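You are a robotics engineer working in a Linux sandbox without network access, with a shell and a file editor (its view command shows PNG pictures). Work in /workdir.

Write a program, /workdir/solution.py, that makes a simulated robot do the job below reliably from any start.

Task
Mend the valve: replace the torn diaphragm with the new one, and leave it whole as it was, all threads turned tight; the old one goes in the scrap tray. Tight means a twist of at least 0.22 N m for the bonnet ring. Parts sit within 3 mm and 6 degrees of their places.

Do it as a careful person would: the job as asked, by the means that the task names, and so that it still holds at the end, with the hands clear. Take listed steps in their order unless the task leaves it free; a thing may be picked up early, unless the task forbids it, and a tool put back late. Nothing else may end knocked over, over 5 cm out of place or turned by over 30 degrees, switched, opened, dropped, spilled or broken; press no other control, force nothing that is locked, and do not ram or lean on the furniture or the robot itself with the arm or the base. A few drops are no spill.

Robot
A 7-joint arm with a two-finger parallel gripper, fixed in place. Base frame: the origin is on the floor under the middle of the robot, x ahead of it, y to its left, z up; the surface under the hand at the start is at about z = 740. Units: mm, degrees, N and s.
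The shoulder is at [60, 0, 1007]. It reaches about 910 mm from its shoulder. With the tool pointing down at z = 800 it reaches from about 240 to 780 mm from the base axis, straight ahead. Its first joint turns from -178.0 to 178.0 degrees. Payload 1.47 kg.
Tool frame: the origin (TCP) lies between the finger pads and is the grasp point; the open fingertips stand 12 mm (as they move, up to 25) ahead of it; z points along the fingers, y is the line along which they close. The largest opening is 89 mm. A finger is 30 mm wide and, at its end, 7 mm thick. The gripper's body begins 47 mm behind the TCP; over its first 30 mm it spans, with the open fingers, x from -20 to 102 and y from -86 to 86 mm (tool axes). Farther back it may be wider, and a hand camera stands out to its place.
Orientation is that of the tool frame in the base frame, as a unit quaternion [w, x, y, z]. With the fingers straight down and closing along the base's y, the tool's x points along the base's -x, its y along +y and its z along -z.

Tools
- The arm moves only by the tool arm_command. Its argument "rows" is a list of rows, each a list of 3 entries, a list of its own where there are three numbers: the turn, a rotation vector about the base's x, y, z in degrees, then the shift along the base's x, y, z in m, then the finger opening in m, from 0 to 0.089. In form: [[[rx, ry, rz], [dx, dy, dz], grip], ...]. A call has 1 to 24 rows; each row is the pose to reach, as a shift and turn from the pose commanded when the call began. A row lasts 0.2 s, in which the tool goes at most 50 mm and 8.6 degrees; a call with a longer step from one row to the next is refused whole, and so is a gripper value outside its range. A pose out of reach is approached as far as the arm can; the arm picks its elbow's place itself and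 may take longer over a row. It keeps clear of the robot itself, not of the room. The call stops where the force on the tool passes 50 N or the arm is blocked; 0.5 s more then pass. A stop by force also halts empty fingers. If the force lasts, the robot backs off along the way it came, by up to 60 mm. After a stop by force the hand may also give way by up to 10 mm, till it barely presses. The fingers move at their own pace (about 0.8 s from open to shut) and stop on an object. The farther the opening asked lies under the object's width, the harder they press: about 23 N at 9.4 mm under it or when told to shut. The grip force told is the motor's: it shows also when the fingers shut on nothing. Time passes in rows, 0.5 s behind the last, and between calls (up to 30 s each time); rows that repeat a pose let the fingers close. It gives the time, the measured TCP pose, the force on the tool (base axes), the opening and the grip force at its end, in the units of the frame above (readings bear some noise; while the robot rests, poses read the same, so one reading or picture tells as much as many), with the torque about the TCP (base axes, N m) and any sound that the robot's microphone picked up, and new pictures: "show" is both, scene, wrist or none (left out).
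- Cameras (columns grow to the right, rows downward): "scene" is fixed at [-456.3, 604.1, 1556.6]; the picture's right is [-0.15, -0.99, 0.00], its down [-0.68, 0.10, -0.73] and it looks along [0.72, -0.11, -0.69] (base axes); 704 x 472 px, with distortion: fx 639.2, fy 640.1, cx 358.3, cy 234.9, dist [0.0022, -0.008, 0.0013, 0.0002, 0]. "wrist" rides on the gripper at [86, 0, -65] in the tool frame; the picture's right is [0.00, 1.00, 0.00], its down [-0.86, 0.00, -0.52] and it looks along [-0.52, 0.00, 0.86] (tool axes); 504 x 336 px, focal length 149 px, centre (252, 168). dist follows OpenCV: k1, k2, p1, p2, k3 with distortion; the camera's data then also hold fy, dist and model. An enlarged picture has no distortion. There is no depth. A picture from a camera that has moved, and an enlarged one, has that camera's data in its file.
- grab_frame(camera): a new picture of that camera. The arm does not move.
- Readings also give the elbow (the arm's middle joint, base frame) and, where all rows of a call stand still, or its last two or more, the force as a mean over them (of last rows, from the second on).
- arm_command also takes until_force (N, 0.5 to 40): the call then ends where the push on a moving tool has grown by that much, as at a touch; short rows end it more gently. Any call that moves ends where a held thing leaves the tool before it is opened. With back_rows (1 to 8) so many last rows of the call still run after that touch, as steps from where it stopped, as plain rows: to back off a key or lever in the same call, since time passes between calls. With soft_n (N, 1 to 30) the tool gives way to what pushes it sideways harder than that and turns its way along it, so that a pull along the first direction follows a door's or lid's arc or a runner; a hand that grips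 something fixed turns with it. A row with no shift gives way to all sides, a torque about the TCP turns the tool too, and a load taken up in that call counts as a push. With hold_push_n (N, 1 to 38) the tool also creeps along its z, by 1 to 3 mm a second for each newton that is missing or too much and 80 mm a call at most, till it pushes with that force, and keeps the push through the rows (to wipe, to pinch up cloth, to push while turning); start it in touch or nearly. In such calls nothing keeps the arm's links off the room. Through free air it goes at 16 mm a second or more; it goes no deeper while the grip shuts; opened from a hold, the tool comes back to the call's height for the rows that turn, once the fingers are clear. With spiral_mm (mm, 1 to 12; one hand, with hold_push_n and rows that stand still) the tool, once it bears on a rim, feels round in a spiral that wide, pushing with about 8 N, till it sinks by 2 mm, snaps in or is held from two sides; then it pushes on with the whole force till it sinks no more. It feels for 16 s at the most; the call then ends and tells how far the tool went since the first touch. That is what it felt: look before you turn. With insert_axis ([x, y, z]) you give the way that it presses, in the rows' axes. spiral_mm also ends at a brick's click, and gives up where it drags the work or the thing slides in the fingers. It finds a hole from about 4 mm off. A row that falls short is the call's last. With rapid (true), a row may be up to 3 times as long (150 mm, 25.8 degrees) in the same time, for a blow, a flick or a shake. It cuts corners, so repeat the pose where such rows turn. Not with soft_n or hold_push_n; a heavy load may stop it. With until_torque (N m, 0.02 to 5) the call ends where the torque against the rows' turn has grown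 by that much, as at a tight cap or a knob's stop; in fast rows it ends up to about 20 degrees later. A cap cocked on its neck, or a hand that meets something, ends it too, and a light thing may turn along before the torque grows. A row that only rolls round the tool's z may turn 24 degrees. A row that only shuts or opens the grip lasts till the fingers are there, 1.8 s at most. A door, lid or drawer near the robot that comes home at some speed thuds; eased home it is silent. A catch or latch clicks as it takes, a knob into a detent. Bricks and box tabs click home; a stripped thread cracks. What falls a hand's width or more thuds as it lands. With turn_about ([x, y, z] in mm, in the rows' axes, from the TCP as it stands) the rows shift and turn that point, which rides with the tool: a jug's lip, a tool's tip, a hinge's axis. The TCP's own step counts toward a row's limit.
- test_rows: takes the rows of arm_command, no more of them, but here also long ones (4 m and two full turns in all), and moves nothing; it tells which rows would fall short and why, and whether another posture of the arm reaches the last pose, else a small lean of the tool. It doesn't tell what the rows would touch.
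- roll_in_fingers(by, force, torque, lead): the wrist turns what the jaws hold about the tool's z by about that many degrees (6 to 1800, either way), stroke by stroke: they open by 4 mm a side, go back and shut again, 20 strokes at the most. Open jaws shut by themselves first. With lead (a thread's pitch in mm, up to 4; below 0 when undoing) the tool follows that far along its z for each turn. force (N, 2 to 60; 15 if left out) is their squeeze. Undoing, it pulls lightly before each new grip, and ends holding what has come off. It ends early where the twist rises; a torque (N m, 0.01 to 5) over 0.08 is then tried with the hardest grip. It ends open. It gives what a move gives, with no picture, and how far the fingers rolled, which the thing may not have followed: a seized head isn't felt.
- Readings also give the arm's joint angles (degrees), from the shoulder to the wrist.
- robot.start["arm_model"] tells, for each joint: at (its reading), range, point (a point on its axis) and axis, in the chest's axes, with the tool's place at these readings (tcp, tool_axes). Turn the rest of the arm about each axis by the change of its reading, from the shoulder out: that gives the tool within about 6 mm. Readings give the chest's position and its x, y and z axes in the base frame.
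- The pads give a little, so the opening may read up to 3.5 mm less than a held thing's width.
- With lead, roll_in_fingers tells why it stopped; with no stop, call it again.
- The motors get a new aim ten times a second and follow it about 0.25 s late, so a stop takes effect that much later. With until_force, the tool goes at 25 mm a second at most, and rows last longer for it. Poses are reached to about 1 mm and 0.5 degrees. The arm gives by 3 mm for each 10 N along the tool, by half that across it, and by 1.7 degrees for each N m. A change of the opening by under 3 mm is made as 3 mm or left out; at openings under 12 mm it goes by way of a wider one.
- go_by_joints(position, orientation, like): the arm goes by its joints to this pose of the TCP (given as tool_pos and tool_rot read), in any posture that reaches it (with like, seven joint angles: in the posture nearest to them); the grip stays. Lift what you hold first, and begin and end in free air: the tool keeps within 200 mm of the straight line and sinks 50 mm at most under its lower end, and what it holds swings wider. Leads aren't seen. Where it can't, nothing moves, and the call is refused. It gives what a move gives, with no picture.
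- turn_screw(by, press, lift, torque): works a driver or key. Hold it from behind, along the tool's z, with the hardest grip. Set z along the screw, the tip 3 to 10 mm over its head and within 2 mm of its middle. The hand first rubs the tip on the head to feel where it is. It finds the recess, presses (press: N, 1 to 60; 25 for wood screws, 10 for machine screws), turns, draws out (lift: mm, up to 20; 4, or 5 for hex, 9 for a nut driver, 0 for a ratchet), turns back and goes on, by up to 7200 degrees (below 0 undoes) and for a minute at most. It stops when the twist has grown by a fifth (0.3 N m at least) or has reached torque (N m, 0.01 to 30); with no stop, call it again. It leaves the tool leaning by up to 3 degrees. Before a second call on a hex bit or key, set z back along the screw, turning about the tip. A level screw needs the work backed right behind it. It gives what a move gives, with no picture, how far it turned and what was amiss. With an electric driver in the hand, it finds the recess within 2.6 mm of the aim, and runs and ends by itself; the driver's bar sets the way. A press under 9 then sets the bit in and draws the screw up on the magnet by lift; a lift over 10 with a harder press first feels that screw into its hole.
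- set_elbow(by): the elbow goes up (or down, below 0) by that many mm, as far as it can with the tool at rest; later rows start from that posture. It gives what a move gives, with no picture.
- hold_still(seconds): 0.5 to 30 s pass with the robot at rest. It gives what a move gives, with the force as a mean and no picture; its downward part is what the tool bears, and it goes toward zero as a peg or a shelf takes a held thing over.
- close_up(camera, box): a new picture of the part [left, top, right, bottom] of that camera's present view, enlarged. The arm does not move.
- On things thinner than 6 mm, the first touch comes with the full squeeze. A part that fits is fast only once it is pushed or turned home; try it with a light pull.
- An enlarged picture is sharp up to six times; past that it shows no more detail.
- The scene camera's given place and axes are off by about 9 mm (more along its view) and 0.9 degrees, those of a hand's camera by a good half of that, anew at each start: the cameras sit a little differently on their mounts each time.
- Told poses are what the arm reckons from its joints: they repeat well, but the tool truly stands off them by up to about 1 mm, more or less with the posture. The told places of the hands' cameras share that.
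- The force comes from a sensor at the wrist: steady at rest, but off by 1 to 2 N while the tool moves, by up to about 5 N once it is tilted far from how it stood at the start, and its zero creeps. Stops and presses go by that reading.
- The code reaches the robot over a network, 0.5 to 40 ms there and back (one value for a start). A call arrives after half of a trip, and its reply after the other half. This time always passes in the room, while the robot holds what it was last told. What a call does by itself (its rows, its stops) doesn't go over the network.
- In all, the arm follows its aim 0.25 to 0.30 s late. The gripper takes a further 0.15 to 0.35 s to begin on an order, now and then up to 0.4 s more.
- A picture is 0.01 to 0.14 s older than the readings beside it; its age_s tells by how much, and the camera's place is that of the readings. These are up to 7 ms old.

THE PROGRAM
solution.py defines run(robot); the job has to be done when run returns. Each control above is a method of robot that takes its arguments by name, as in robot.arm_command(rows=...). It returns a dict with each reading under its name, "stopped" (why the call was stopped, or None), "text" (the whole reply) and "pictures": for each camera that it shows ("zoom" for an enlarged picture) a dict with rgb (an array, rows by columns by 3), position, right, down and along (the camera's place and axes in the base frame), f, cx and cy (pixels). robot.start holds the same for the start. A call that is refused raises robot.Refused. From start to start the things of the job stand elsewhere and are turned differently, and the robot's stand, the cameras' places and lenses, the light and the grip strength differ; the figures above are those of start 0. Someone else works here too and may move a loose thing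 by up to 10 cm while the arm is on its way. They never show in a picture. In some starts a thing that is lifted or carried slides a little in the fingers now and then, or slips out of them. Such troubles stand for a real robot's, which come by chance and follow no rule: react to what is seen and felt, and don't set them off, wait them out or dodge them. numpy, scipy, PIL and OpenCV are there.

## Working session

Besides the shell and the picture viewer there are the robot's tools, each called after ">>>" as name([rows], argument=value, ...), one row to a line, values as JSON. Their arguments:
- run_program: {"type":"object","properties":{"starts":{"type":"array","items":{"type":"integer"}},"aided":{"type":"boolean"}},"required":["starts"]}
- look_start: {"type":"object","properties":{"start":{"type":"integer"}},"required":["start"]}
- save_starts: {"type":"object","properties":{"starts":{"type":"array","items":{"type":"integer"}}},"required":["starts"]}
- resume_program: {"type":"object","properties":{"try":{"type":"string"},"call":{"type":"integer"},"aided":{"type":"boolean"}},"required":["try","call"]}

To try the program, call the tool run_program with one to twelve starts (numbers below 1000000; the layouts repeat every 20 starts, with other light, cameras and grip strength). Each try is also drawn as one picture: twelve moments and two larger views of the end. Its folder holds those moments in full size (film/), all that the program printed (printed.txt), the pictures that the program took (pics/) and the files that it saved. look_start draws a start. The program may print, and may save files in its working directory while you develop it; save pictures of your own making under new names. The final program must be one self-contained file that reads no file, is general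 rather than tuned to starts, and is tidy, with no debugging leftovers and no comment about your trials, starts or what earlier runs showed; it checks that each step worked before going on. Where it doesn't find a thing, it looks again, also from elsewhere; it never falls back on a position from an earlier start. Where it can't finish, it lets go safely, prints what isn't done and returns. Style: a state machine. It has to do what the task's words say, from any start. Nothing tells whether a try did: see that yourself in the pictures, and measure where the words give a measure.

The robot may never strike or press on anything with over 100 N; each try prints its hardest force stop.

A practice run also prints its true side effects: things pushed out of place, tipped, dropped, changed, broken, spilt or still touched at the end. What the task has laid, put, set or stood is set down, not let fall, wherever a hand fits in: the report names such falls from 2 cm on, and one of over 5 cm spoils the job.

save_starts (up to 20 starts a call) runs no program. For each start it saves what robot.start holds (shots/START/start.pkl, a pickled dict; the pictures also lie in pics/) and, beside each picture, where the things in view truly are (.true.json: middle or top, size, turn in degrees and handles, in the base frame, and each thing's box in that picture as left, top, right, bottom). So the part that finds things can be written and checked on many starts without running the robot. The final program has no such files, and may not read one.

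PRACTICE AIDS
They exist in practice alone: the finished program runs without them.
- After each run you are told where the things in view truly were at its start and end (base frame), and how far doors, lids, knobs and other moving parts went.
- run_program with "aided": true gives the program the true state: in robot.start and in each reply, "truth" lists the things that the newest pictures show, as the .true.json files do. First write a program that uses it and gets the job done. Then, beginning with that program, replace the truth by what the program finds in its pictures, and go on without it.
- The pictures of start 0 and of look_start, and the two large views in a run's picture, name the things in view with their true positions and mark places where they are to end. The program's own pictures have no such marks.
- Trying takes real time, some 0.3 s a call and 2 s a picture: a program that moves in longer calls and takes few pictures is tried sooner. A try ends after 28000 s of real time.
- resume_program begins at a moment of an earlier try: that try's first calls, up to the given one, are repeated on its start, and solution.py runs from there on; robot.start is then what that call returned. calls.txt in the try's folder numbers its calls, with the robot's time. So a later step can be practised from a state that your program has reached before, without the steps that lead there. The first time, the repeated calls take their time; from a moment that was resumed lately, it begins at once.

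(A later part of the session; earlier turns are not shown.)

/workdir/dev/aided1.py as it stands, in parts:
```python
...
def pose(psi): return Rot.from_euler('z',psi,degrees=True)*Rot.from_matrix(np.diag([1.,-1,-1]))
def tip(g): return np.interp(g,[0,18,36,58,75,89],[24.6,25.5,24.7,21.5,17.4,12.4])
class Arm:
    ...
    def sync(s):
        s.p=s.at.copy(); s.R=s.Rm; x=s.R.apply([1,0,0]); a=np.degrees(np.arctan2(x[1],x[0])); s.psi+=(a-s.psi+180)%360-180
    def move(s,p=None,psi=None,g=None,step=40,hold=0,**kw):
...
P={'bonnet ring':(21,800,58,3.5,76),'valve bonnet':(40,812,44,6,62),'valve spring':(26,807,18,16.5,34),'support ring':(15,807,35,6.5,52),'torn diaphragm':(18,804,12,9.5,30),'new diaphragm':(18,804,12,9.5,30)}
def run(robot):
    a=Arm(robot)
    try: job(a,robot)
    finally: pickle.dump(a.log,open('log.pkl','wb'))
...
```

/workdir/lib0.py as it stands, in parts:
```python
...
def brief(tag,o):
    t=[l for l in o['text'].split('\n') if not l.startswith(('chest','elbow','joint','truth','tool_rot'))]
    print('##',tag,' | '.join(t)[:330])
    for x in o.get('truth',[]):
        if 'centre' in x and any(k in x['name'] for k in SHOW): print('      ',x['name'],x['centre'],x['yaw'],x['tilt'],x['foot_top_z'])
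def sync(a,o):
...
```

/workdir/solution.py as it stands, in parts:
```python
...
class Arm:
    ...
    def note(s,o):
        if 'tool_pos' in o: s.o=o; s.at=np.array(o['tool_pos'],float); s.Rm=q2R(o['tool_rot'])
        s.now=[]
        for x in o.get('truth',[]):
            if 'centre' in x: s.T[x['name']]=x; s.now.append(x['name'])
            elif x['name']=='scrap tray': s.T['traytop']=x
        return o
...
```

View /workdir/pics/a.png

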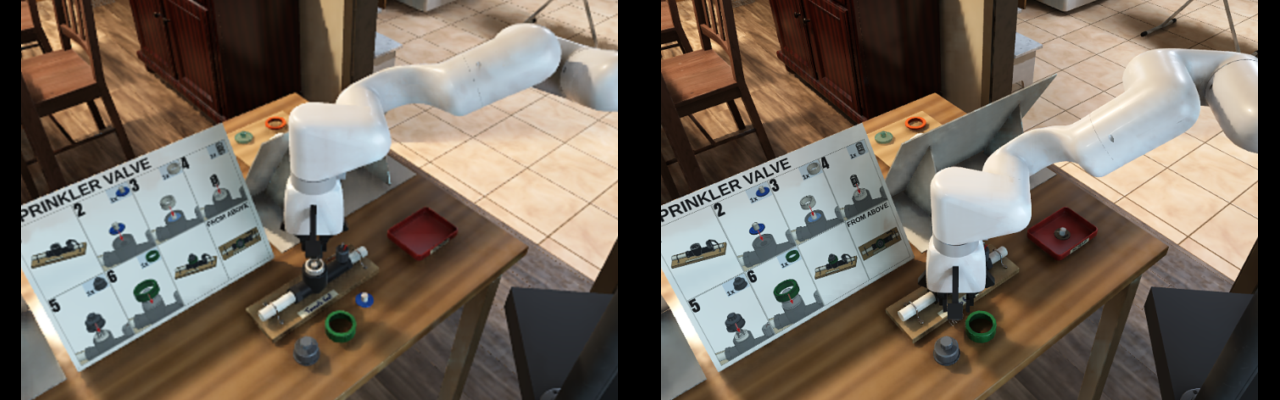

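```bash
cd /workdir; cat > dev/show.py <<'E'
import pickle,cv2,numpy as np
def load(run): return pickle.load(open(f'/workdir/runs/{run}/log.pkl','rb'))
def mont(ims,cols,sc=1.0,out='/workdir/pics/a.png'):
    ims=[cv2.resize(np.ascontiguousarray(i),None,fx=sc,fy=sc,interpolation=cv2.INTER_AREA if sc<1 else cv2.INTER_CUBIC) if sc!=1 else i for i in ims]
    h=max(i.shape[0] for i in ims);w=max(i.shape[1] for i in ims)
    M=np.zeros(((len(ims)+cols-1)//cols*h,cols*w,3),np.uint8)
    for k,i in enumerate(ims): M[k//cols*h:k//cols*h+i.shape[0],k%cols*w:k%cols*w+i.shape[1]]=i
    cv2.imwrite(out,M[:,:,::-1])
E
cd dev; python3 - <<'E'
from show import *
L=load('009_start6')
print([ (i,l['tag']) for i,l in enumerate(L)])
mont([L[i]['cam']['rgb'] for i in (0,2,4,8,9,10)]+[l['cam']['rgb'] for l in L if l['tag'] in('held valve bonnet','held bonnet ring')][1:],3)
E
```

```text
[(0, 'over'), (1, 'over'), (2, 'over'), (3, 'over'), (4, 'cal'), (5, 'cal'), (6, 'cal'), (7, 'cal'), (8, 'cal'), (9, 'cal'), (10, 'cal'), (11, 'cal'), (12, 'pre bonnet ring'), (13, 'grip bonnet ring'), (14, 'held bonnet ring'), (15, 'left bonnet ring'), (16, 'pre valve bonnet'), (17, 'grip valve bonnet'), (18, 'held valve bonnet'), (19, 'left valve bonnet'), (20, 'pre valve spring'), (21, 'grip valve spring'), (22, 'held valve spring'), (23, 'left valve spring'), (24, 'pre support ring'), (25, 'grip support ring'), (26, 'held support ring'), (27, 'left support ring'), (28, 'pre torn diaphragm'), (29, 'grip torn diaphragm'), (30, 'held torn diaphragm'), (31, 'left torn diaphragm'), (32, 'empty'), (33, 'empty'), (34, 'over'), (35, 'over'), (36, 'over'), (37, 'pre new diaphragm'), (38, 'pre new diaphragm'), (39, 'pre new diaphragm'), (40, 'grip new diaphragm'), (41, 'held new diaphragm'), (42, 'left new diaphragm'),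 (43, 'pre support ring'), (44, 'grip support ring'), (45, 'held support ring'), (46, 'left support ring'), (47, 'pre valve spring'), (48, 'grip valve spring'), (49, 'held valve spring'), (50, 'left valve spring'), (51, 'pre valve bonnet'), (52, 'grip valve bonnet'), (53, 'held valve bonnet'), (54, 'left valve bonnet'), (55, 'pre bonnet ring'), (56, 'grip bonnet ring'), (57, 'held bonnet ring'), (58, 'end')]
```

View /workdir/pics/a.png

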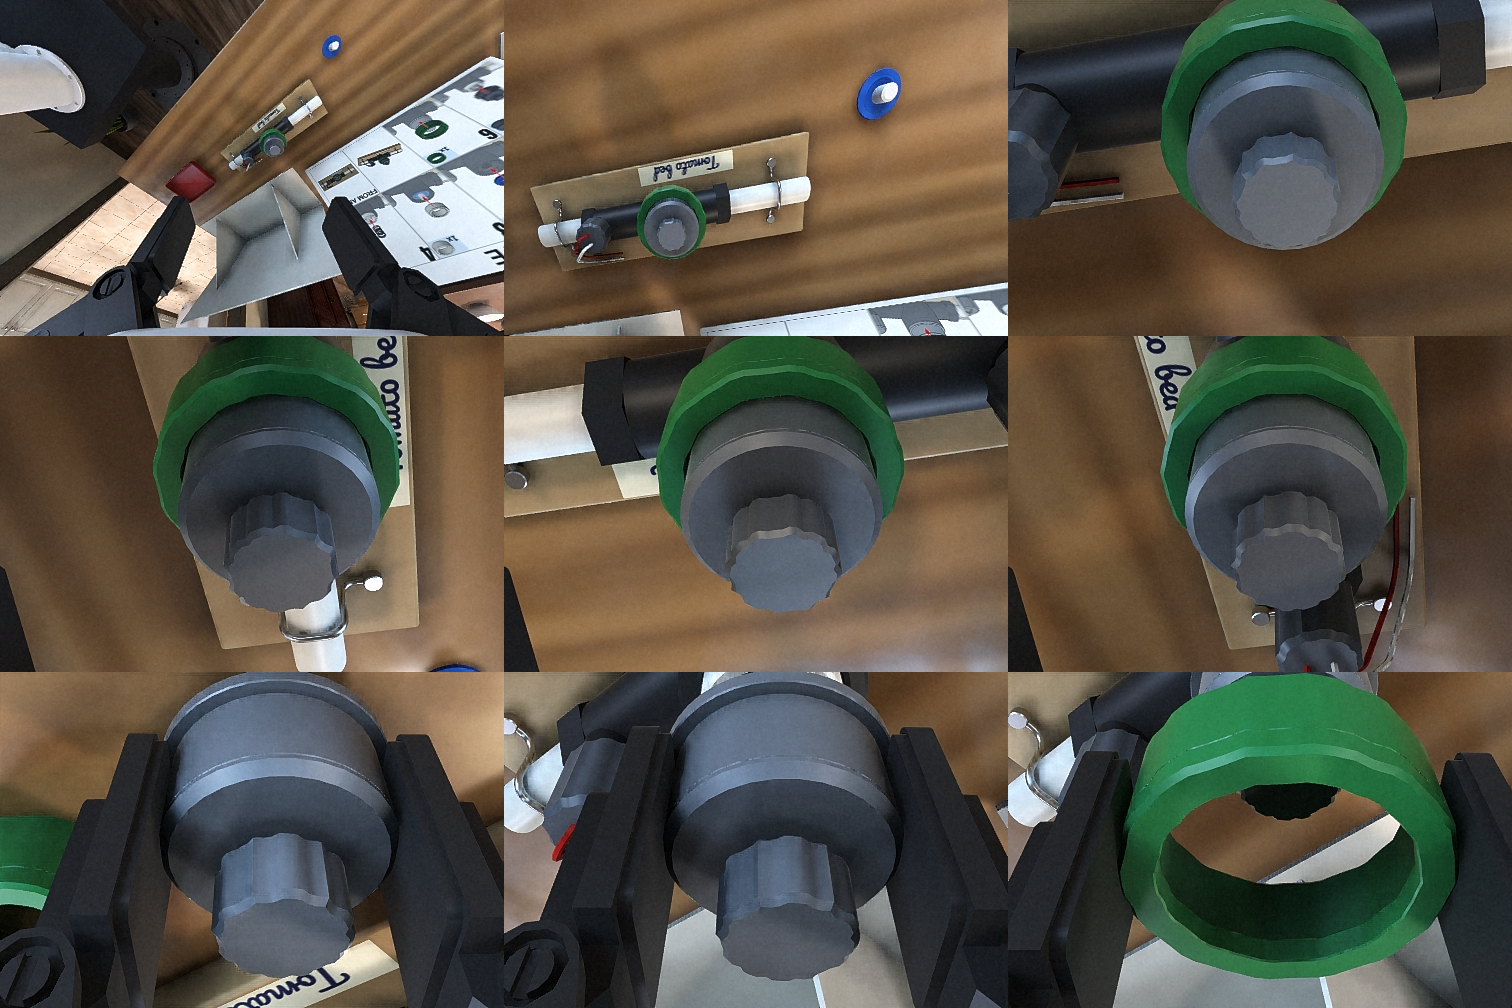

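```bash
cd /workdir; grep "hover\|^[0-9]* over" runs/009_start8/printed.txt | tail -10 | cut -c1-120; awk '($2>228 && $2<233)||($2>274&&$2<279)' runs/009_start8/calls.txt; python3 - <<'E'
s=open('dev/aided1.py').read()
s=s[:s.index('def run(robot)')]
open('dev/base1.py','w').write(s)
E
cat > dev/ins.py <<'E'
def run(robot):
    a=Arm(robot); a.g=max(0,P[N][2]-14); a.R=pose(a.psi)
    V=np.array([510,200,0.]); h,seat,w,up,op=P[N]
    z0=seat+up+tip(w)
    rim={'new diaphragm':8,'valve spring':15}[N]
    def rep(tag,t0):
        x=a.T[N]; print(tag,'dz %.1f'%(a.at[2]-z0),'xy',(a.at-V)[:2].round(1),'part',(np.array(x['centre'])-V-Z*(seat+h/2)),'tilt',x['tilt'],'F',a.o['force'],'t %.1f'%(a.o['time']-t0),(a.o['stopped'] or '')[-45:])
    for meth in ('f8','soft','spiral'):
      for off in ([1.0,0],[0,-1.2],[-2,0],[2,2]):
        a.move(np.r_[a.p[:2],z0+rim+5])
        a.move(V+np.r_[off,z0+rim+4]); t0=a.o['time']
        if meth=='f8': a.move(a.p-Z*(rim+7),step=3,until_force=8)
        if meth=='soft': a.move(a.p-Z*(rim+7),step=3,until_force=8,soft_n=1)
        if meth=='spiral':
            a.move(a.p-Z*(rim+7),step=3,until_force=2)
            if a.at[2]-z0>3:
                a.move(hold=2,hold_push_n=4,spiral_mm=4); a.sync()
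        rep(f'{meth} {off}',t0); a.sync()
E
```

```text
233 over new diaphragm [510.0, 199.0, 850.0] tilt 0 yaw 77.0 rel [-0.8 -0.  25.8] seen True g 10.9 at [509.4, 199.5, 875
234 hover new diaphragm [510.0, 200.0, 827.0] tilt 0 yaw 77.0 rel [-0.6  0.  25.5] seen True g 10.9 at [509.5, 200.3, 85
255 over support ring [510.0, 200.0, 849.0] tilt 0 yaw -90.0 rel [-0.   0.6 23.1] seen True g 36.1 at [509.6, 199.5, 872
256 hover support ring [510.0, 200.0, 835.0] tilt 0 yaw -90.0 rel [ 0.1  0.4 23. ] seen True g 36.1 at [509.8, 199.6, 85
277 over valve spring [508.0, 200.0, 854.0] tilt 0 yaw -90.0 rel [ 1.2 -0.1 28.8] seen True g 18.5 at [509.1, 199.5, 882
278 hover valve spring [509.0, 201.0, 840.0] tilt 0 yaw -90.0 rel [ 0.9  1.  28.8] seen True g 18.5 at [509.2, 199.8, 86
299 over valve bonnet [510.0, 201.0, 862.0] tilt 0 yaw -90.0 rel [0.5 0.2 8.8] seen True g 42.8 at [510.2, 200.5, 870.8]
300 hover valve bonnet [510.0, 201.0, 859.0] tilt 0 yaw -90.0 rel [0.4 0.6 8.5] seen True g 42.8 at [509.9, 200.3, 867.5
322 over bonnet ring [510.0, 200.0, 869.0] tilt 0 yaw 169.0 rel [-0.3  0.2 15.8] seen True g 57.7 at [509.7, 200.0, 884.
322 hover bonnet ring [510.0, 200.0, 864.0] tilt 0 yaw 169.0 rel [-0.3  0.1 15.8] seen True g 57.7 at [509.7, 200.1, 879
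164 228.8 s arm_command
165 229.9 s arm_command
166 232.8 s arm_command
213 275.1 s arm_command
214 276.8 s arm_command
215 277.7 s arm_command
216 277.8 s close_up
217 278.5 s arm_command
```

```bash
cd /workdir; (cat dev/base1.py; echo "N='valve spring'"; cat dev/ins.py) > solution.py
```

```text
(no output)
```

>>> resume_program(try="runs/009_start8", call=215, aided=true)

```text
start 8: the program crashed; ended at 281 s after 3 calls; force stops 0; side effects: sv spring is still touched; picture: runs/010_start8/film.png
truly, at the start (base frame, mm): new diaphragm middle [372.0, 434.0, 749.0], turned 76.0 degrees; valve bonnet middle [510.0, 200.0, 832.0], turned -90.0 degrees; bonnet ring middle [510.0, 200.0, 811.0], turned -90.0 degrees; scrap tray top [480.0, -80.0, 744.0], turned -90.0 degrees; scrap tray middle [480.0, -80.0, 750.0], turned -90.0 degrees; pickling jar leaflet middle [731.0, -20.0, 873.0], turned 90.0 degrees
truly, at the end (base frame, mm): new diaphragm middle [510.0, 201.0, 813.0], turned 77.0 degrees; support ring middle [510.0, 201.0, 814.0], turned -90.0 degrees; valve spring middle [511.0, 201.0, 820.0], turned -90.0 degrees; valve bonnet middle [410.0, 120.0, 760.0], turned -90.0 degrees; bonnet ring middle [411.0, 201.0, 751.0], turned 169.0 degrees; torn diaphragm middle [481.0, -80.0, 753.0], turned -90.0 degrees; scrap tray top [480.0, -80.0, 744.0], turned -90.0 degrees; scrap tray middle [480.0, -80.0, 750.0], turned -90.0 degrees; valve leaflet middle [729.0, 420.0, 873.0], turned -90.0 degrees; pickling jar leaflet middle [731.0, -20.0, 873.0], turned 90.0 degrees; pickling jar middle [950.0, 200.0, 797.0], turned 90.0 degrees
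Traceback (most recent call last):
  File "solution.py", line 71, in run
    rep(f'{meth} {off}',t0); a.sync()
    ~~~^^^^^^^^^^^^^^^^^^^^
  File "solution.py", line 60, in rep
    x=a.T[N]; print(tag,'dz %.1f'%(a.at[2]-z0),'xy',(a.at-V)[:2].round(1),'part',(np.array(x['centre'])-V-Z*(seat+h/2)),'tilt',x['tilt'],'F',a.o['force'],'t %.1f'%(a.o['time']-t0),(a.o['stopped'] or '')[-45:])
      ~~~^^^
KeyError: 'valve spring'
```

```bash
cd /workdir; (cat dev/base1.py; echo "N='new diaphragm'"; cat dev/ins.py) > solution.py
```

```text
(no output)
```

>>> resume_program(try="runs/009_start8", call=166, aided=true)

```text
start 8: the program ran to its end; ended at 310 s after 40 calls; force stops 0; side effects: sv diaphragm is still touched; picture: runs/011_start8/film.png
truly, at the start (base frame, mm): new diaphragm middle [372.0, 434.0, 749.0], turned 76.0 degrees; valve bonnet middle [510.0, 200.0, 832.0], turned -90.0 degrees; bonnet ring middle [510.0, 200.0, 811.0], turned -90.0 degrees; scrap tray top [480.0, -80.0, 744.0], turned -90.0 degrees; scrap tray middle [480.0, -80.0, 750.0], turned -90.0 degrees; pickling jar leaflet middle [731.0, -20.0, 873.0], turned 90.0 degrees
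truly, at the end (base frame, mm): new diaphragm middle [508.0, 198.0, 817.0], turned 85.0 degrees; support ring middle [510.0, 400.0, 747.0], turned -90.0 degrees; valve spring middle [411.0, 290.0, 753.0], turned -90.0 degrees; valve bonnet middle [410.0, 120.0, 760.0], turned -90.0 degrees; bonnet ring middle [411.0, 201.0, 751.0], turned 169.0 degrees; torn diaphragm middle [481.0, -80.0, 753.0], turned -90.0 degrees; scrap tray top [480.0, -80.0, 744.0], turned -90.0 degrees; scrap tray middle [480.0, -80.0, 750.0], turned -90.0 degrees; valve leaflet middle [729.0, 420.0, 873.0], turned -90.0 degrees; pickling jar leaflet middle [731.0, -20.0, 873.0], turned 90.0 degrees; pickling jar middle [950.0, 200.0, 797.0], turned 90.0 degrees
f8 [1.0, 0] dz 3.1 xy [-0.4  1.2] part [1. 1. 3.] tilt 10 F [-2.3, 0.9, 1.4] t 1.6  the row's line, as far along as the tool got
f8 [0, -1.2] dz 3.9 xy [ 0.8 -1.3] part [ 2. -2.  4.] tilt 15 F [-0.4, 0.5, 0.2] t 1.7  the row's line, as far along as the tool got
f8 [-2, 0] dz 3.6 xy [-0.9 -0.9] part [ 0. -2.  4.] tilt 14 F [-0.6, 0.6, 0.3] t 1.7  the row's line, as far along as the tool got
f8 [2, 2] dz 3.6 xy [0.9 1.7] part [2. 1. 4.] tilt 15 F [-0.4, 0.2, 0.3] t 1.6  the row's line, as far along as the tool got
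soft [1.0, 0] dz 3.7 xy [ 1.4 -0.3] part [ 3. -1.  4.] tilt 16 F [-0.5, 0.3, 0.2] t 1.4  the row's line, as far along as the tool got
soft [0, -1.2] dz 3.7 xy [-0.1 -1.2] part [ 1. -2.  4.] tilt 15 F [-0.4, 0.6, 0.1] t 1.5  the row's line, as far along as the tool got
soft [-2, 0] dz 3.2 xy [-0.9  0.1] part [ 0. -1.  4.] tilt 13 F [0.1, 0.6, -0.4] t 1.5  the row's line, as far along as the tool got
soft [2, 2] dz 4.4 xy [1.8 1.5] part [3. 1. 5.] tilt 16 F [0.1, 0.7, -0.2] t 1.5  the row's line, as far along as the tool got
spiral [1.0, 0] dz 3.1 xy [-3.8  2.5] part [-3.  1.  4.] tilt 15 F [-3.0, -4.4, 6.1] t 18.6 
spiral [0, -1.2] dz 3.2 xy [-1.9  0.9] part [0. 0. 4.] tilt 15 F [0.0, 1.1, 0.3] t 9.5 s; the commanded pose is now the measured one
spiral [-2, 0] dz 2.9 xy [-4.4  1.5] part [-3.  1.  4.] tilt 14 F [-0.2, 0.0, 0.4] t 8.0 s; the commanded pose is now the measured one
spiral [2, 2] dz 2.8 xy [-3.8 -1.1] part [-2. -2.  4.] tilt 14 F [-0.5, 1.0, 0.6] t 9.6 s; the commanded pose is now the measured one
```

```bash
cd /workdir; (cat dev/base1.py; cat <<'E'
def run(robot):
    a=Arm(robot); a.g=0; a.R=pose(a.psi)
    V=np.array([510,200,860.])
    def e(): return ' '.join('%.1f'%x for x in a.at-V)
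    a.move(V); out=[]
    for k in range(6):
        a.move(V+[3,3,6]); a.move(V+[0,0,6]); a.move(V); out.append(e())
    print('pattern',out); out=[]
    for k in range(6):
        a.move(V+[0,0,6]); a.move(V,step=2,until_force=2); out.append(e())
    print('updown',out); out=[]
    for k in list(range(8))+list(range(8,-1,-1)):
        a.move(V+[0,.25*k,0]); out.append(e())
    print('y steps',out); out=[]
    for k in list(range(8))+list(range(8,-1,-1)):
        a.move(V+[.25*k,0,0]); out.append(e())
    print('x steps',out); out=[]
    for k in range(10):
        a.move(V+[0,0,10-k]); out.append(e())
    print('z steps',out); out=[]
    for k in range(6):
        a.move(hold=k); out.append(e())
    print('still',out); out=[]
    for k in range(4):
        a.note(robot.hold_still(seconds=1)); out.append(e())
    print('hold',out); out=[]
E
) > solution.py
```

```text
(no output)
```

>>> resume_program(try="runs/009_start8", call=166)

```text
start 8: the program ran to its end; ended at 303 s after 85 calls; force stops 0; side effects: sv diaphragm is still touched; picture: runs/012_start8/film.png
truly, at the start (base frame, mm): new diaphragm middle [372.0, 434.0, 749.0], turned 76.0 degrees; valve bonnet middle [510.0, 200.0, 832.0], turned -90.0 degrees; bonnet ring middle [510.0, 200.0, 811.0], turned -90.0 degrees; scrap tray top [480.0, -80.0, 744.0], turned -90.0 degrees; scrap tray middle [480.0, -80.0, 750.0], turned -90.0 degrees; pickling jar leaflet middle [731.0, -20.0, 873.0], turned 90.0 degrees
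truly, at the end (base frame, mm): new diaphragm middle [510.0, 200.0, 835.0], turned 78.0 degrees; support ring middle [510.0, 400.0, 747.0], turned -90.0 degrees; valve spring middle [411.0, 290.0, 753.0], turned -90.0 degrees; valve bonnet middle [410.0, 120.0, 760.0], turned -90.0 degrees; bonnet ring middle [411.0, 201.0, 751.0], turned 169.0 degrees; torn diaphragm middle [481.0, -80.0, 753.0], turned -90.0 degrees; scrap tray top [480.0, -80.0, 744.0], turned -90.0 degrees; scrap tray middle [480.0, -80.0, 750.0], turned -90.0 degrees; valve leaflet middle [729.0, 420.0, 873.0], turned -90.0 degrees; pickling jar leaflet middle [731.0, -20.0, 873.0], turned 90.0 degrees; pickling jar middle [950.0, 200.0, 797.0], turned 90.0 degrees
pattern ['-0.1 0.2 -0.8', '-0.4 1.1 -0.5', '-0.7 0.6 -0.5', '0.1 0.3 -0.2', '-0.3 0.2 0.0', '0.2 0.5 0.1']
updown ['0.3 0.4 -0.5', '0.4 0.5 -0.9', '-0.2 0.0 -0.3', '-0.1 0.5 -0.3', '0.3 0.6 -0.2', '0.4 0.8 -0.3']
y steps ['0.4 0.7 -0.4', '0.4 0.7 -0.3', '0.4 0.7 -0.4', '0.4 0.7 -0.3', '-0.6 1.3 -0.5', '-0.5 1.2 -0.5', '-0.5 1.2 -0.5', '0.3 1.8 -0.5', '0.2 1.9 -0.5', '0.2 1.8 -0.5', '0.2 1.8 -0.5', '0.2 1.8 -0.5', '-0.5 1.1 -0.4', '-0.3 1.1 -0.4', '-0.4 1.1 -0.4', '0.5 0.2 -0.5', '0.4 0.4 -0.5']
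x steps ['0.4 0.3 -0.5', '0.4 0.4 -0.5', '0.4 0.3 -0.5', '0.4 0.3 -0.5', '0.4 0.3 -0.5', '0.4 0.3 -0.5', '1.3 0.1 -0.6', '1.1 0.2 -0.6', '1.9 0.6 -0.6', '1.8 0.6 -0.6', '1.8 0.6 -0.6', '1.0 0.0 -0.8', '1.1 0.0 -0.8', '0.0 0.5 -0.5', '0.1 0.3 -0.5', '0.1 0.4 -0.5', '0.1 0.3 -0.5']
z steps ['0.0 0.4 9.8', '-0.1 0.6 8.5', '-0.1 0.4 7.6', '-0.1 0.7 6.3', '0.1 0.6 5.2', '-0.1 0.7 4.1', '-0.1 0.7 3.2', '-0.3 0.8 3.2', '0.0 0.7 2.1', '-0.2 0.8 0.9']
still ['-0.2 0.8 1.0', '-0.2 0.8 1.0', '-0.2 0.8 1.0', '-0.2 0.8 1.0', '-0.2 0.8 1.0', '-0.2 0.8 1.0']
hold ['-0.2 0.8 1.0', '-0.2 0.8 1.0', '-0.2 0.8 1.0', '-0.2 0.8 1.0']
```

```bash
cd /workdir/dev; cat > v0.py <<'E'
import numpy as np, cv2
from scipy.spatial.transform import Rotation as Rot
from scipy.optimize import least_squares
Z=np.array([0,0,1.])
def tip(g): return np.interp(g,[0,18,36,58,75,89],[24.6,25.5,24.7,21.5,17.4,12.4])
class View:
    def __init__(s,l,fix=np.zeros(6)):
        c=l['cam']; s.rgb=c['rgb']; s.f=c['f']; s.c=np.array([c['cx'],c['cy']])-.5
        s.R0=Rot.from_matrix(np.array([c['right'],c['down'],c['along']])).as_matrix(); s.p0=np.array(c['position']); s.fix(fix)
        s.at=l['at']; q=l['q']; s.Rt=Rot.from_quat([q[1],q[2],q[3],q[0]]).as_matrix(); s.g=l['grip']; s.l=l
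        im=cv2.GaussianBlur(np.sqrt(s.rgb.astype(np.float32)+4),(0,0),0.9)
        gx=cv2.Sobel(im,-1,1,0)/8; gy=cv2.Sobel(im,-1,0,1)/8
        xx,yy,xy=(gx*gx).sum(2),(gy*gy).sum(2),(gx*gy).sum(2)
        tr=xx+yy; s.eps=12*np.median(tr)+1e-3
        s.J=np.dstack([xx,yy,xy]); s.F=np.dstack([xx-yy,2*xy])/(tr+s.eps)[...,None].astype(np.float32)
    def fix(s,d):
        s.R=Rot.from_rotvec(d[3:],degrees=True).as_matrix()@s.R0; s.p=s.p0+d[:3]@s.R0
    def proj(s,P):
        X=(P-s.p)@s.R.T; return X[...,:2]/X[...,2:]*s.f+s.c
    def free(s,P):
        a=(P-s.at)@s.Rt; d=(s.p-s.at)@s.Rt-a; ok=np.ones(len(P),bool); t=tip(s.g); h=s.g/2
        for sg in(1,-1):
            for lo,hi in(((-16,h+.2,-60),(16,h+8.5,t+.7)),((-16,h+.2,-60),(16,h+18,t-16))):
                aa=a*[1,sg,1]; dd=d*[1,sg,1]+1e-9
                t0=(lo-aa)/dd; t1=(hi-aa)/dd
                ok&=~(np.minimum(np.maximum(t0,t1).min(1),1)>np.maximum(np.minimum(t0,t1).max(1),0))
        u=s.proj(P); return ok&(u>3).all(1)&(u<[500,332]).all(1)
def samp(img,u):
    sh=u.shape[:-1]; u=u.reshape(-1,2).astype(np.float32); n=len(u); pad=(-n)%1000
    u=np.vstack([u,np.zeros((pad,2),np.float32)]).reshape(-1,1000,2)
    return cv2.remap(img,u,None,cv2.INTER_LINEAR).reshape(n+pad,-1)[:n].reshape(*sh,-1)
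def raster(polys):
    m=np.zeros((1000,400),np.uint8)
    for p in polys: cv2.fillPoly(m,[np.round((np.array(p)+[0,30])*10).astype(np.int32)],1)
    m=np.hstack([m[:,::-1],m]); return cv2.erode(m,np.ones((5,5),np.uint8))[:,400:]
def vis(m,L,cam):
    d=cam-L; d/=np.linalg.norm(d,axis=1)[:,None]
    Q=L[:,None]+d[:,None]*np.r_[.6,1.2,np.arange(2,60,1.)][None,:,None]
    r=np.minimum(np.hypot(Q[...,0],Q[...,1])*10,399).astype(int); z=np.clip((Q[...,2]+30)*10,0,999).astype(int)
    return ~m[z,r].any(1)
def circle(r,z,n=72):
    a=np.arange(n)*2*np.pi/n; return np.c_[r*np.cos(a),r*np.sin(a),np.full(n,z)],np.c_[-np.sin(a),np.cos(a),np.zeros(n)]
def normals(v,P,T):
    u=v.proj(P); t=v.proj(P+.1*T)-u; t/=np.linalg.norm(t,axis=-1,keepdims=True); return u,np.stack([-t[...,1],t[...,0]],-1)
def resp(v,u,n):
    J=samp(v.J,u); nx,ny=n[...,0],n[...,1]
    a=J[...,0]*nx*nx+J[...,1]*ny*ny+2*J[...,2]*nx*ny
    return np.sqrt(np.maximum(2*a-J[...,0]-J[...,1],0)/v.eps)
def match(v,u,n,K):
    k=np.arange(-K,K+.1,.5); r=resp(v,u[:,None]+k[None,:,None]*n[:,None],n[:,None])
    pk=(r[:,1:-1]>=r[:,:-2])&(r[:,1:-1]>r[:,2:]); sc=pk*r[:,1:-1]/(r[:,1:-1]+1.5)*np.exp(-(k[1:-1]/K)**2*1.5)
    i=sc.argmax(1)+1; j=np.arange(len(u)); a,b,c=r[j,i-1],r[j,i],r[j,i+1]
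    off=k[i]+.25*(a-c)/np.minimum(a-2*b+c,-1e-6)
    return u+np.clip(off,-K,K)[:,None]*n,(sc.max(1)>0)*b*b/(b*b+1)
E
python3 - <<'E'
from show import *
from v0 import *
for r in ('009_start6','009_start0','009_start8'):
    L=load(r); o=[]
    for l in L:
        v=View(l); o.append(np.r_[(v.p0-v.at)@v.Rt,(v.R0@v.Rt)[2]])
    print(np.mean(o,0).round(4),np.std(o,0).round(4))
L=load('009_start6')
mont([L[i]['cam']['rgb'][:,100:420] for i in (22,23,40,42)],4,1.2)
L2=load('009_start8')
mont([L[i]['cam']['rgb'][20:320,140:390] for i in (22,23)]+[l['cam']['rgb'][20:320,140:390] for l in L2 if l['tag']=='pre new diaphragm'],3,2.0)
E
```

```text
[ 8.67427e+01 -3.56200e-01 -6.58562e+01 -5.17900e-01  7.00000e-04
  8.55500e-01] [0.1726 0.1816 0.1566 0.0008 0.0009 0.0005]
[ 8.67180e+01 -4.15900e-01 -6.58512e+01 -5.16800e-01  1.10000e-03
  8.56100e-01] [0.1943 0.1826 0.1713 0.0008 0.0007 0.0005]
[ 8.67258e+01 -3.39900e-01 -6.58739e+01 -5.17400e-01  4.00000e-04
  8.55700e-01] [0.1526 0.1827 0.175  0.0008 0.0009 0.0005]
```

View /workdir/pics/a.png

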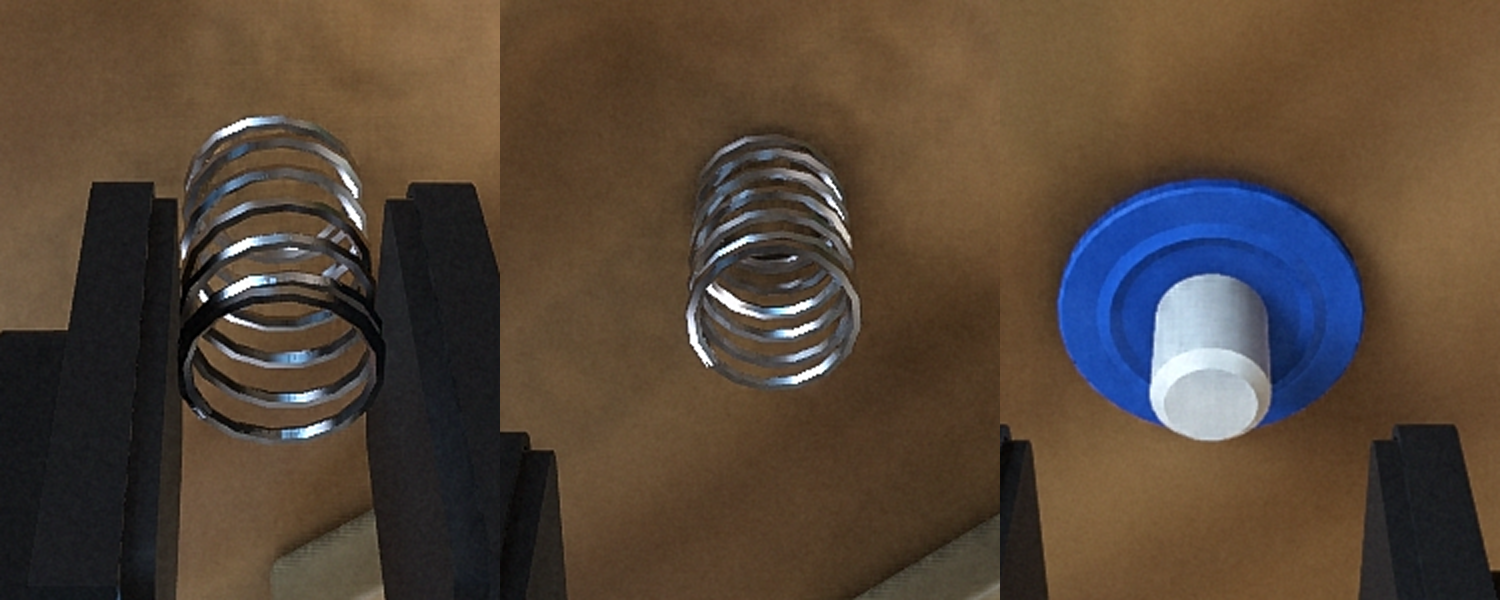

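```bash
cd /workdir/dev; cat > bund.py <<'E'
from show import *
from v0 import *
import pickle,sys
D={'bonnet ring':dict(prof=[(25,0),(28.6,0),(28.6,20),(27.6,21),(22.6,21),(22.6,18),(25,18)],use=[1,2,3,4]),
 'valve bonnet':dict(prof=[(0,0),(24.5,0),(24.5,3),(21.5,3),(21.5,24.5),(20,26),(10.7,26),(10.7,39),(9.7,40),(0,40)],use=[1,2,3,4,5,7,8]),
 'support ring':dict(prof=[(13.5,0),(16.7,0),(17.5,.8),(17.5,14.2),(16.7,15),(13.5,15)],use=[0,2,3,4,5]),
 'diaphragm':dict(prof=[(0,0),(18,0),(18,3),(6,3),(6,16.8),(4.8,18),(0,18)],use=[1,2,3,4,5]),
 'body':dict(prof=[(0,-29),(24,-29),(24,-1),(23,0),(19.6,0),(18.6,-1),(18.6,-8),(0,-8)],use=[2,3,4,5])}
for d in D.values(): d['prof']=np.array(d['prof'],float)
def kind(n): return 'diaphragm' if 'diaph' in n else n
runs=['009_start%d'%i for i in (0,1,2,3,5,6,7,8)]
obs=[] # run, view, [(kind, instance, z)]
inst={}; pos=[]
def I(key,xy):
    if key not in inst: inst[key]=len(pos); pos.append(np.array(xy,float))
    return inst[key]
for ri,r in enumerate(runs):
    L=load(r); V=L[4]['truth']['bonnet ring']['centre'][:2]
    for i,l in enumerate(L):
        t=l['tag']; n=t.split(' ',1)[-1]
        if t=='cal': obs.append((ri,View(l),[('bonnet ring',I((ri,'V'),V),800),('valve bonnet',I((ri,'V'),V),812)]))
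        elif t=='empty': obs.append((ri,View(l),[('body',I((ri,'V'),V),812)]))
        elif t.startswith(('pre','left')) and 'spring' not in n and n in l['truth']:
            x=l['truth'][n]
            if x['foot_top_z'][0]==740 and x['tilt']==0 and not(i+1<len(L) and L[i+1]['tag']==t):
                obs.append((ri,View(l),[(kind(n),I((ri,n),x['centre'][:2]),740)]))
            elif t.startswith('pre') and i<30 and n in('support ring','torn diaphragm','valve bonnet'):
                obs.append((ri,View(l),[(kind(n),I((ri,n,'in'),V),x['foot_top_z'][0]),('body',I((ri,'V'),V),812)]))
pos=np.array(pos); truepos=pos.copy(); fix=np.zeros((len(runs),6))
def pts(v,parts):
    z0=parts[0][2]; m=raster([D[k]['prof']+[0,z-z0] for k,i,z in parts]); out=[]
    for k,i,z in parts:
        for j in D[k]['use']:
            r,h=D[k]['prof'][j]; Lc,T=circle(r,h+z-z0,int(24+r*2)); o=np.r_[pos[i],z0]
            ok=vis(m,Lc,v.p-o)&v.free(Lc+o)
            if ok.sum()>2: out.append((k,j,i,z,Lc[ok]*[1,1,0]/r,T[ok]))
    return out
def world(e):
    k,j,i,z,u,T=e; r,h=D[k]['prof'][j]; return u*r+np.r_[pos[i],z+h]
def coarse(v,parts):
    E=pts(v,parts); P=np.vstack([world(e) for e in E]); T=np.vstack([e[5] for e in E]); u,n=normals(v,P,T)
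    F=cv2.GaussianBlur(v.F,(0,0),2); w=np.c_[n[:,0]**2-n[:,1]**2,2*n[:,0]*n[:,1]]
    ax=(P.mean(0)-v.p); ax/=np.linalg.norm(ax)
    g=np.array([a*v.R[0]+b*v.R[1]+c*ax for a in np.arange(-9,9.1,.6) for b in np.arange(-9,9.1,.6) for c in (-9,-6,-3,0,3,6,9)])
    s=(samp(F,v.proj(P[None]+g[:,None]))*w).sum(2).mean(1); return P,g[s.argmax()],s.max()
for ri in range(len(runs)):
    C=[(v,)+coarse(v,p) for r,v,p in obs if r==ri and v.l['tag']=='cal']
    Q=[v.proj(P+d) for v,P,d,s in C]
    def res(x):
        o=[]
        for (v,P,d,s),q in zip(C,Q): v.fix(x[:6]); o.append((v.proj(P+np.r_[x[6:],0])-q).ravel())
        return np.r_[np.concatenate(o),x[3:6]*10]
    x=least_squares(res,np.zeros(8),loss='soft_l1').x; fix[ri]=x[:6]; pos[inst[(ri,'V')]]+=x[6:]
    print(runs[ri],x.round(2),np.round([c[3] for c in C],2))
    for k,i in inst.items():
        if k[0]==ri and k[1]!='V': pos[i]+=x[6:]
dims=[(k,j) for k in D for j in D[k]['use']]; d0=np.array([D[k]['prof'][j] for k,j in dims])
def pack(): return np.r_[fix.ravel(),pos.ravel(),np.array([D[k]['prof'][j] for k,j in dims]).ravel()]
nf=fix.size; npos=pos.size
for it,K in enumerate((9,7,5,5,4,3,3,3,2.5,2.5)):
    x=pack(); H=np.zeros((len(x),len(x))); b=np.zeros(len(x)); allr=[]; stat={}
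    for ri,v,parts in obs:
        v.fix(fix[ri])
        for e in pts(v,parts):
            P=world(e); u,n=normals(v,P,e[5]); q,w=match(v,u,n,K); r=((q-u)*n).sum(1); w=w/(1+(r/(K/3))**2)
            J=[]
            for a in range(6):
                v.fix(fix[ri]+np.eye(6)[a]*.01); J.append(((v.proj(P)-u)*n).sum(1)*100)
            v.fix(fix[ri])
            for d in ([1,0,0],[0,1,0],e[4],Z): J.append(((v.proj(P+.01*np.array(d))-u)*n).sum(1)*100)
            J=np.array(J).T; di=nf+npos+2*dims.index(e[:2]); idx=np.r_[ri*6+np.arange(6),nf+2*e[2]+np.arange(2),di,di+1]
            H[np.ix_(idx,idx)]+=J.T@(J*w[:,None]); b[idx]+=J.T@(w*r); allr.append(r[w>.3]); stat.setdefault(e[:2],[]).append(w)
    pr=np.r_[np.tile([1,1,1,30,30,30],len(runs))*.3,np.full(npos,.1),np.full(d0.size,30. if it>1 else 1e6)]; x0=np.r_[fix.ravel()*0,truepos.ravel(),d0.ravel()]
    for key in (('valve bonnet',8),('bonnet ring',4),('support ring',5),('diaphragm',5),('body',3)): pr[nf+npos+2*dims.index(key)+1]=1e4
    x=x+np.linalg.solve(H+np.diag(pr),b+pr*(x0-x))
    fix[:]=x[:nf].reshape(-1,6); pos[:]=x[nf:nf+npos].reshape(-1,2)
    for (k,j),p in zip(dims,x[nf+npos:].reshape(-1,2)): D[k]['prof'][j]=p
    print(it,np.concatenate(allr).std().round(2),end='; ')
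print(); print(fix.round(2))
for k in D: print(k,[(tuple(D[k]['prof'][j].round(2).tolist()),round(float(np.concatenate(stat.get((k,j),[[0]])).mean()),2)) for j in D[k]['use']])
print([(pos[i]-truepos[i]).round(1).tolist() for k,i in inst.items() if k[1]=='V'])
pickle.dump(dict(zip(runs,fix)),open('fix.pkl','wb'))
ims=[]
for ri,v,parts in obs:
    if ri==5 and (v.l['tag']!='cal' or len(ims)<1) and not v.l['tag'].startswith('left'):
        im=cv2.resize(v.rgb,None,fx=1.5,fy=1.5,interpolation=cv2.INTER_CUBIC)
        for e in pts(v,parts):
            for u in v.proj(world(e)): cv2.circle(im,tuple(np.round((u+.5)*1.5-.5).astype(int)),1,(255,0,0),-1)
        ims.append(im[:,130:630])
mont([ims[i] for i in (0,2,5,6,7,8)],3)
E
time python3 bund.py
```

```text
009_start0 [ 0.9  -1.73  8.99  0.02 -0.01 -0.   -0.11  0.39] [0.39 0.46 0.43 0.45 0.38 0.41 0.43 0.37]
009_start1 [-0.9   1.52 -0.04 -0.27  0.27  0.01 -0.06  0.34] [0.37 0.45 0.42 0.43 0.38 0.41 0.42 0.39]
009_start2 [ 5.72 -3.71 -6.1  -0.34  0.1  -0.    0.62  0.41] [0.41 0.49 0.45 0.49 0.42 0.42 0.44 0.38]
009_start3 [ 2.99 -4.65  3.36  0.05  0.27  0.    1.01 -0.19] [0.43 0.46 0.4  0.49 0.43 0.38 0.4  0.36]
009_start5 [ 1.62 -3.22  0.97  0.27 -0.02 -0.01 -0.82  0.9 ] [0.37 0.45 0.42 0.42 0.4  0.38 0.41 0.35]
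009_start6 [-4.57  3.45  8.94  0.69  0.11 -0.01  0.12  0.11] [0.3  0.37 0.34 0.35 0.29 0.3  0.31 0.27]
009_start7 [ 0.02  1.09  0.01  0.12 -0.27 -0.02 -0.1  -0.3 ] [0.37 0.41 0.38 0.41 0.35 0.37 0.38 0.39]
009_start8 [ 2.31 -5.26  5.99  0.02  0.01 -0.    0.08 -0.16] [0.34 0.37 0.35 0.4  0.36 0.34 0.34 0.31]
0 1.92; 1 1.53; 2 1.17; 3 0.99; 4 0.81; 5 0.65; 6 0.64; 7 0.64; 8 0.55; 9 0.55; 
[[ 8.600e-01 -1.290e+00  9.150e+00 -2.300e-01 -1.000e-02  1.800e-01]
 [-2.500e-01  1.510e+00  1.300e-01 -3.100e-01  4.800e-01 -5.900e-01]
 [ 5.460e+00 -4.200e+00 -6.730e+00 -2.600e-01 -1.000e-02  1.500e-01]
 [ 2.560e+00 -4.140e+00  3.500e+00 -1.300e-01  1.200e-01  2.000e-01]
 [ 1.340e+00 -3.590e+00  6.700e-01  3.100e-01 -1.300e-01  3.600e-01]
 [-3.860e+00  3.990e+00  1.173e+01  3.200e-01  3.100e-01  2.000e-02]
 [-3.100e-01  5.200e-01 -7.500e-01  2.700e-01 -3.500e-01 -1.800e-01]
 [ 2.490e+00 -5.890e+00  5.140e+00  2.000e-01  7.000e-02 -5.000e-02]]
bonnet ring [((28.89, -0.07), 0.48), ((28.92, 19.77), 0.44), ((28.01, 21.24), 0.42), ((22.4, 20.97), 0.46)]
valve bonnet [((24.42, -0.2), 0.64), ((24.58, 3.34), 0.62), ((21.64, 4.06), 0.57), ((21.64, 22.95), 0.57), ((19.8, 25.56), 0.38), ((10.89, 39.06), 0.33), ((9.92, 40.03), 0.28)]
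support ring [((14.0, 0.39), 0.65), ((18.12, 1.2), 0.78), ((18.14, 14.28), 0.77), ((17.15, 15.5), 0.56), ((13.93, 15.0), 0.78)]
diaphragm [((17.99, 0.24), 0.78), ((18.16, 2.11), 0.68), ((6.66, 2.71), 0.88), ((6.67, 16.24), 0.82), ((5.2, 18.01), 0.53)]
body [((24.62, -1.21), 0.49), ((23.64, 0.0), 0.4), ((19.92, 0.0), 0.35), ((18.73, -1.36), 0.53)]
[[-0.2, 0.3], [-0.1, 0.3], [0.4, 0.4], [0.9, -0.1], [-0.9, 0.8], [0.2, 0.0], [-0.2, -0.3], [0.1, -0.1]]
real	0m40.428s
user	0m37.438s
sys	0m5.393s
```

View /workdir/pics/a.png

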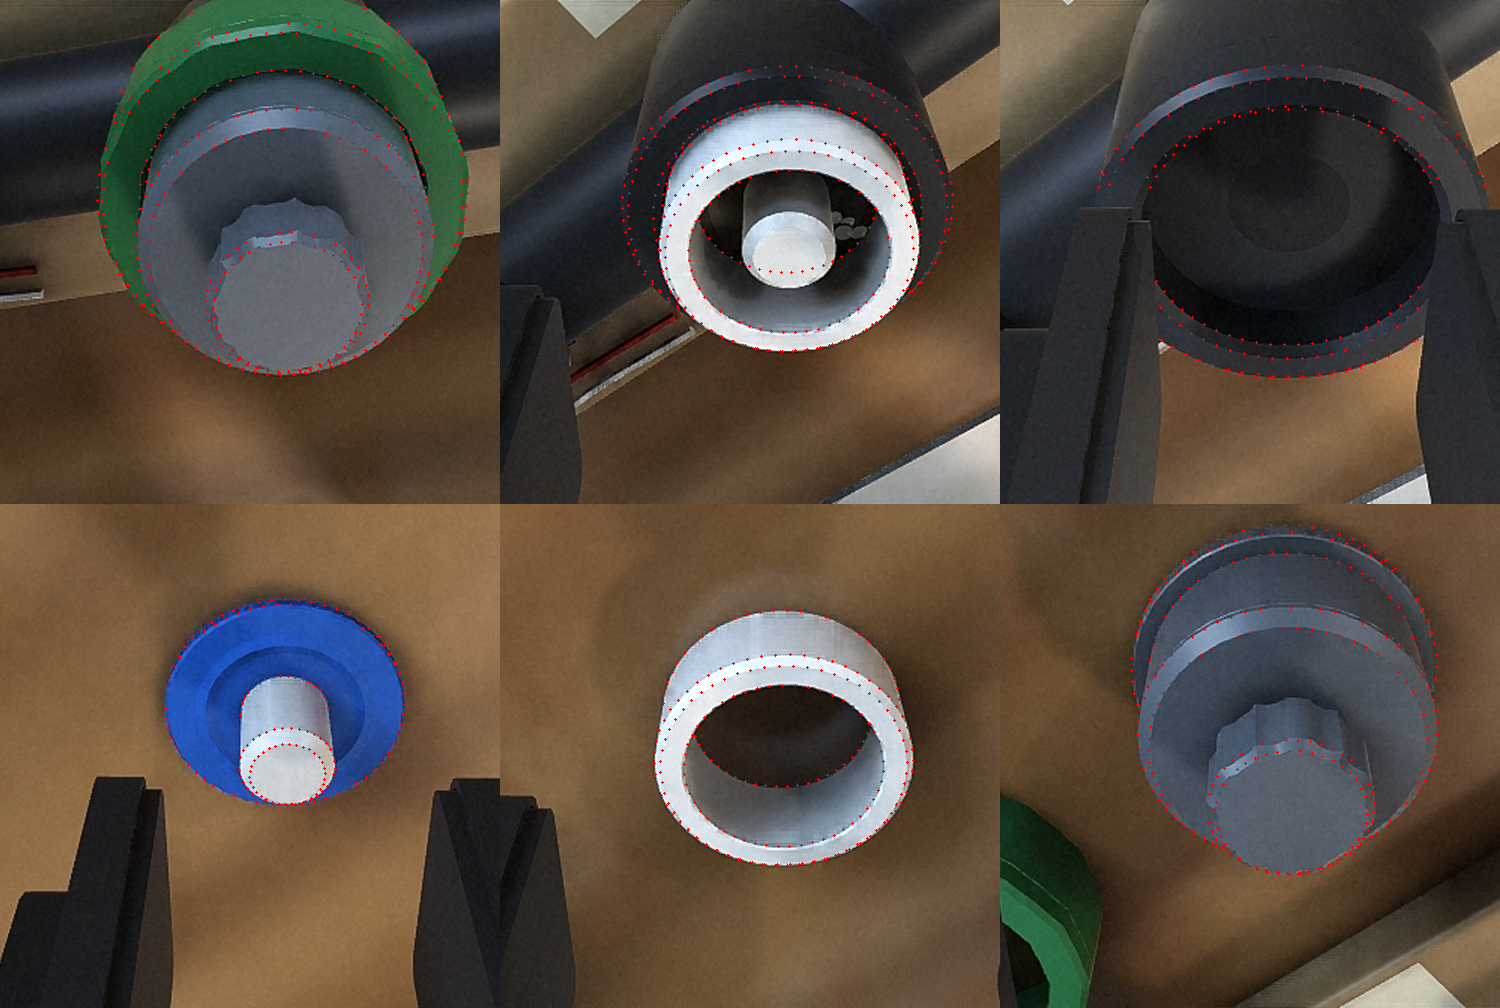

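```bash
cd /workdir/dev; cat > spr.py <<'E'
from show import *
from v0 import *
import pickle
fx=pickle.load(open('fix.pkl','rb')); ims=[]
for r in ['009_start%d'%i for i in (0,1,2,3,5,6,8)]:
    L=load(r)
    l=[l for l in L if l['tag']=='grip valve spring'][1]; v=View(l,fx[r]); x=l['truth']['valve spring']; c=np.r_[x['centre'][:2],740]
    P,T=circle(8.3,25.3); P2,T2=circle(8.3,.7); d=v.p-c; k=P2[:,:2]@d[:2]>0; P=np.vstack([P,P2[k]])+c; T=np.vstack([T,T2[k]]); u,n=normals(v,P,T)
    F=cv2.GaussianBlur(v.F,(0,0),3); w=np.c_[n[:,0]**2-n[:,1]**2,2*n[:,0]*n[:,1]]
    g=np.array([[a,b,0] for a in np.arange(-2,2,.1) for b in np.arange(-2,2,.1)]); s=(samp(F,v.proj(P[None]+g[:,None]))*w).sum(2).mean(1); c=c+g[s.argmax()]
    az=np.degrees(np.arctan2(d[1],d[0])); print(r,g[s.argmax()].round(1),x['yaw'],round((az-x['yaw'])%360))
    A,H=np.meshgrid(np.radians(np.arange(0,360,1.)+x['yaw']),np.arange(29,-3,-.1))
    G=np.dstack([8.3*np.cos(A),8.3*np.sin(A),H])+c
    im=samp(v.rgb,v.proj(G)).copy()
    for z in range(0,27,2): im[290-10*z,::6]=(255,0,0) if z%10 else (0,255,0)
    ims.append(im)
mont(ims[:6],3,1.4)
# top view of the surroundings in the valve frame
ims=[]
for r in ('009_start8','009_start1'):
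    L=load(r); t=L[4]['truth']['bonnet ring']; V=np.r_[t['centre'][:2],0]; p=np.radians(t['yaw']+90); U=np.array([np.cos(p),np.sin(p),0]); W=np.cross(Z,U)
    w,u=np.meshgrid(np.arange(380,-380,-.5),np.arange(160,-220,-.5)); im=np.zeros(w.shape+(3,),np.uint8)
    for i in (1,2,3):
        v=View(L[i],fx[r]); uv=v.proj(V+w[...,None]*W+u[...,None]*U+Z*740); ok=(uv>1).all(2)&(uv<[502,334]).all(2); im[ok]=samp(v.rgb,uv)[ok]
    im[:,60::100]=255; im[20::100]=255; im[320]=(255,0,0); im[:,760]=(255,0,0); ims.append(im)
mont(ims,1,.8,'/workdir/pics/b.png')
E
python3 spr.py
```

```text
009_start0 [-0.4  0.7  0. ] -44.0 228
009_start1 [0.1 0.  0. ] -45.0 231
009_start2 [1.  0.4 0. ] -90.0 226
009_start3 [1.3 0.5 0. ] -31.0 215
009_start5 [0.2 0.8 0. ] -45.0 229
009_start6 [ 0.3 -0.5  0. ] -90.0 233
009_start8 [ 0.6 -1.   0. ] -90.0 229
```

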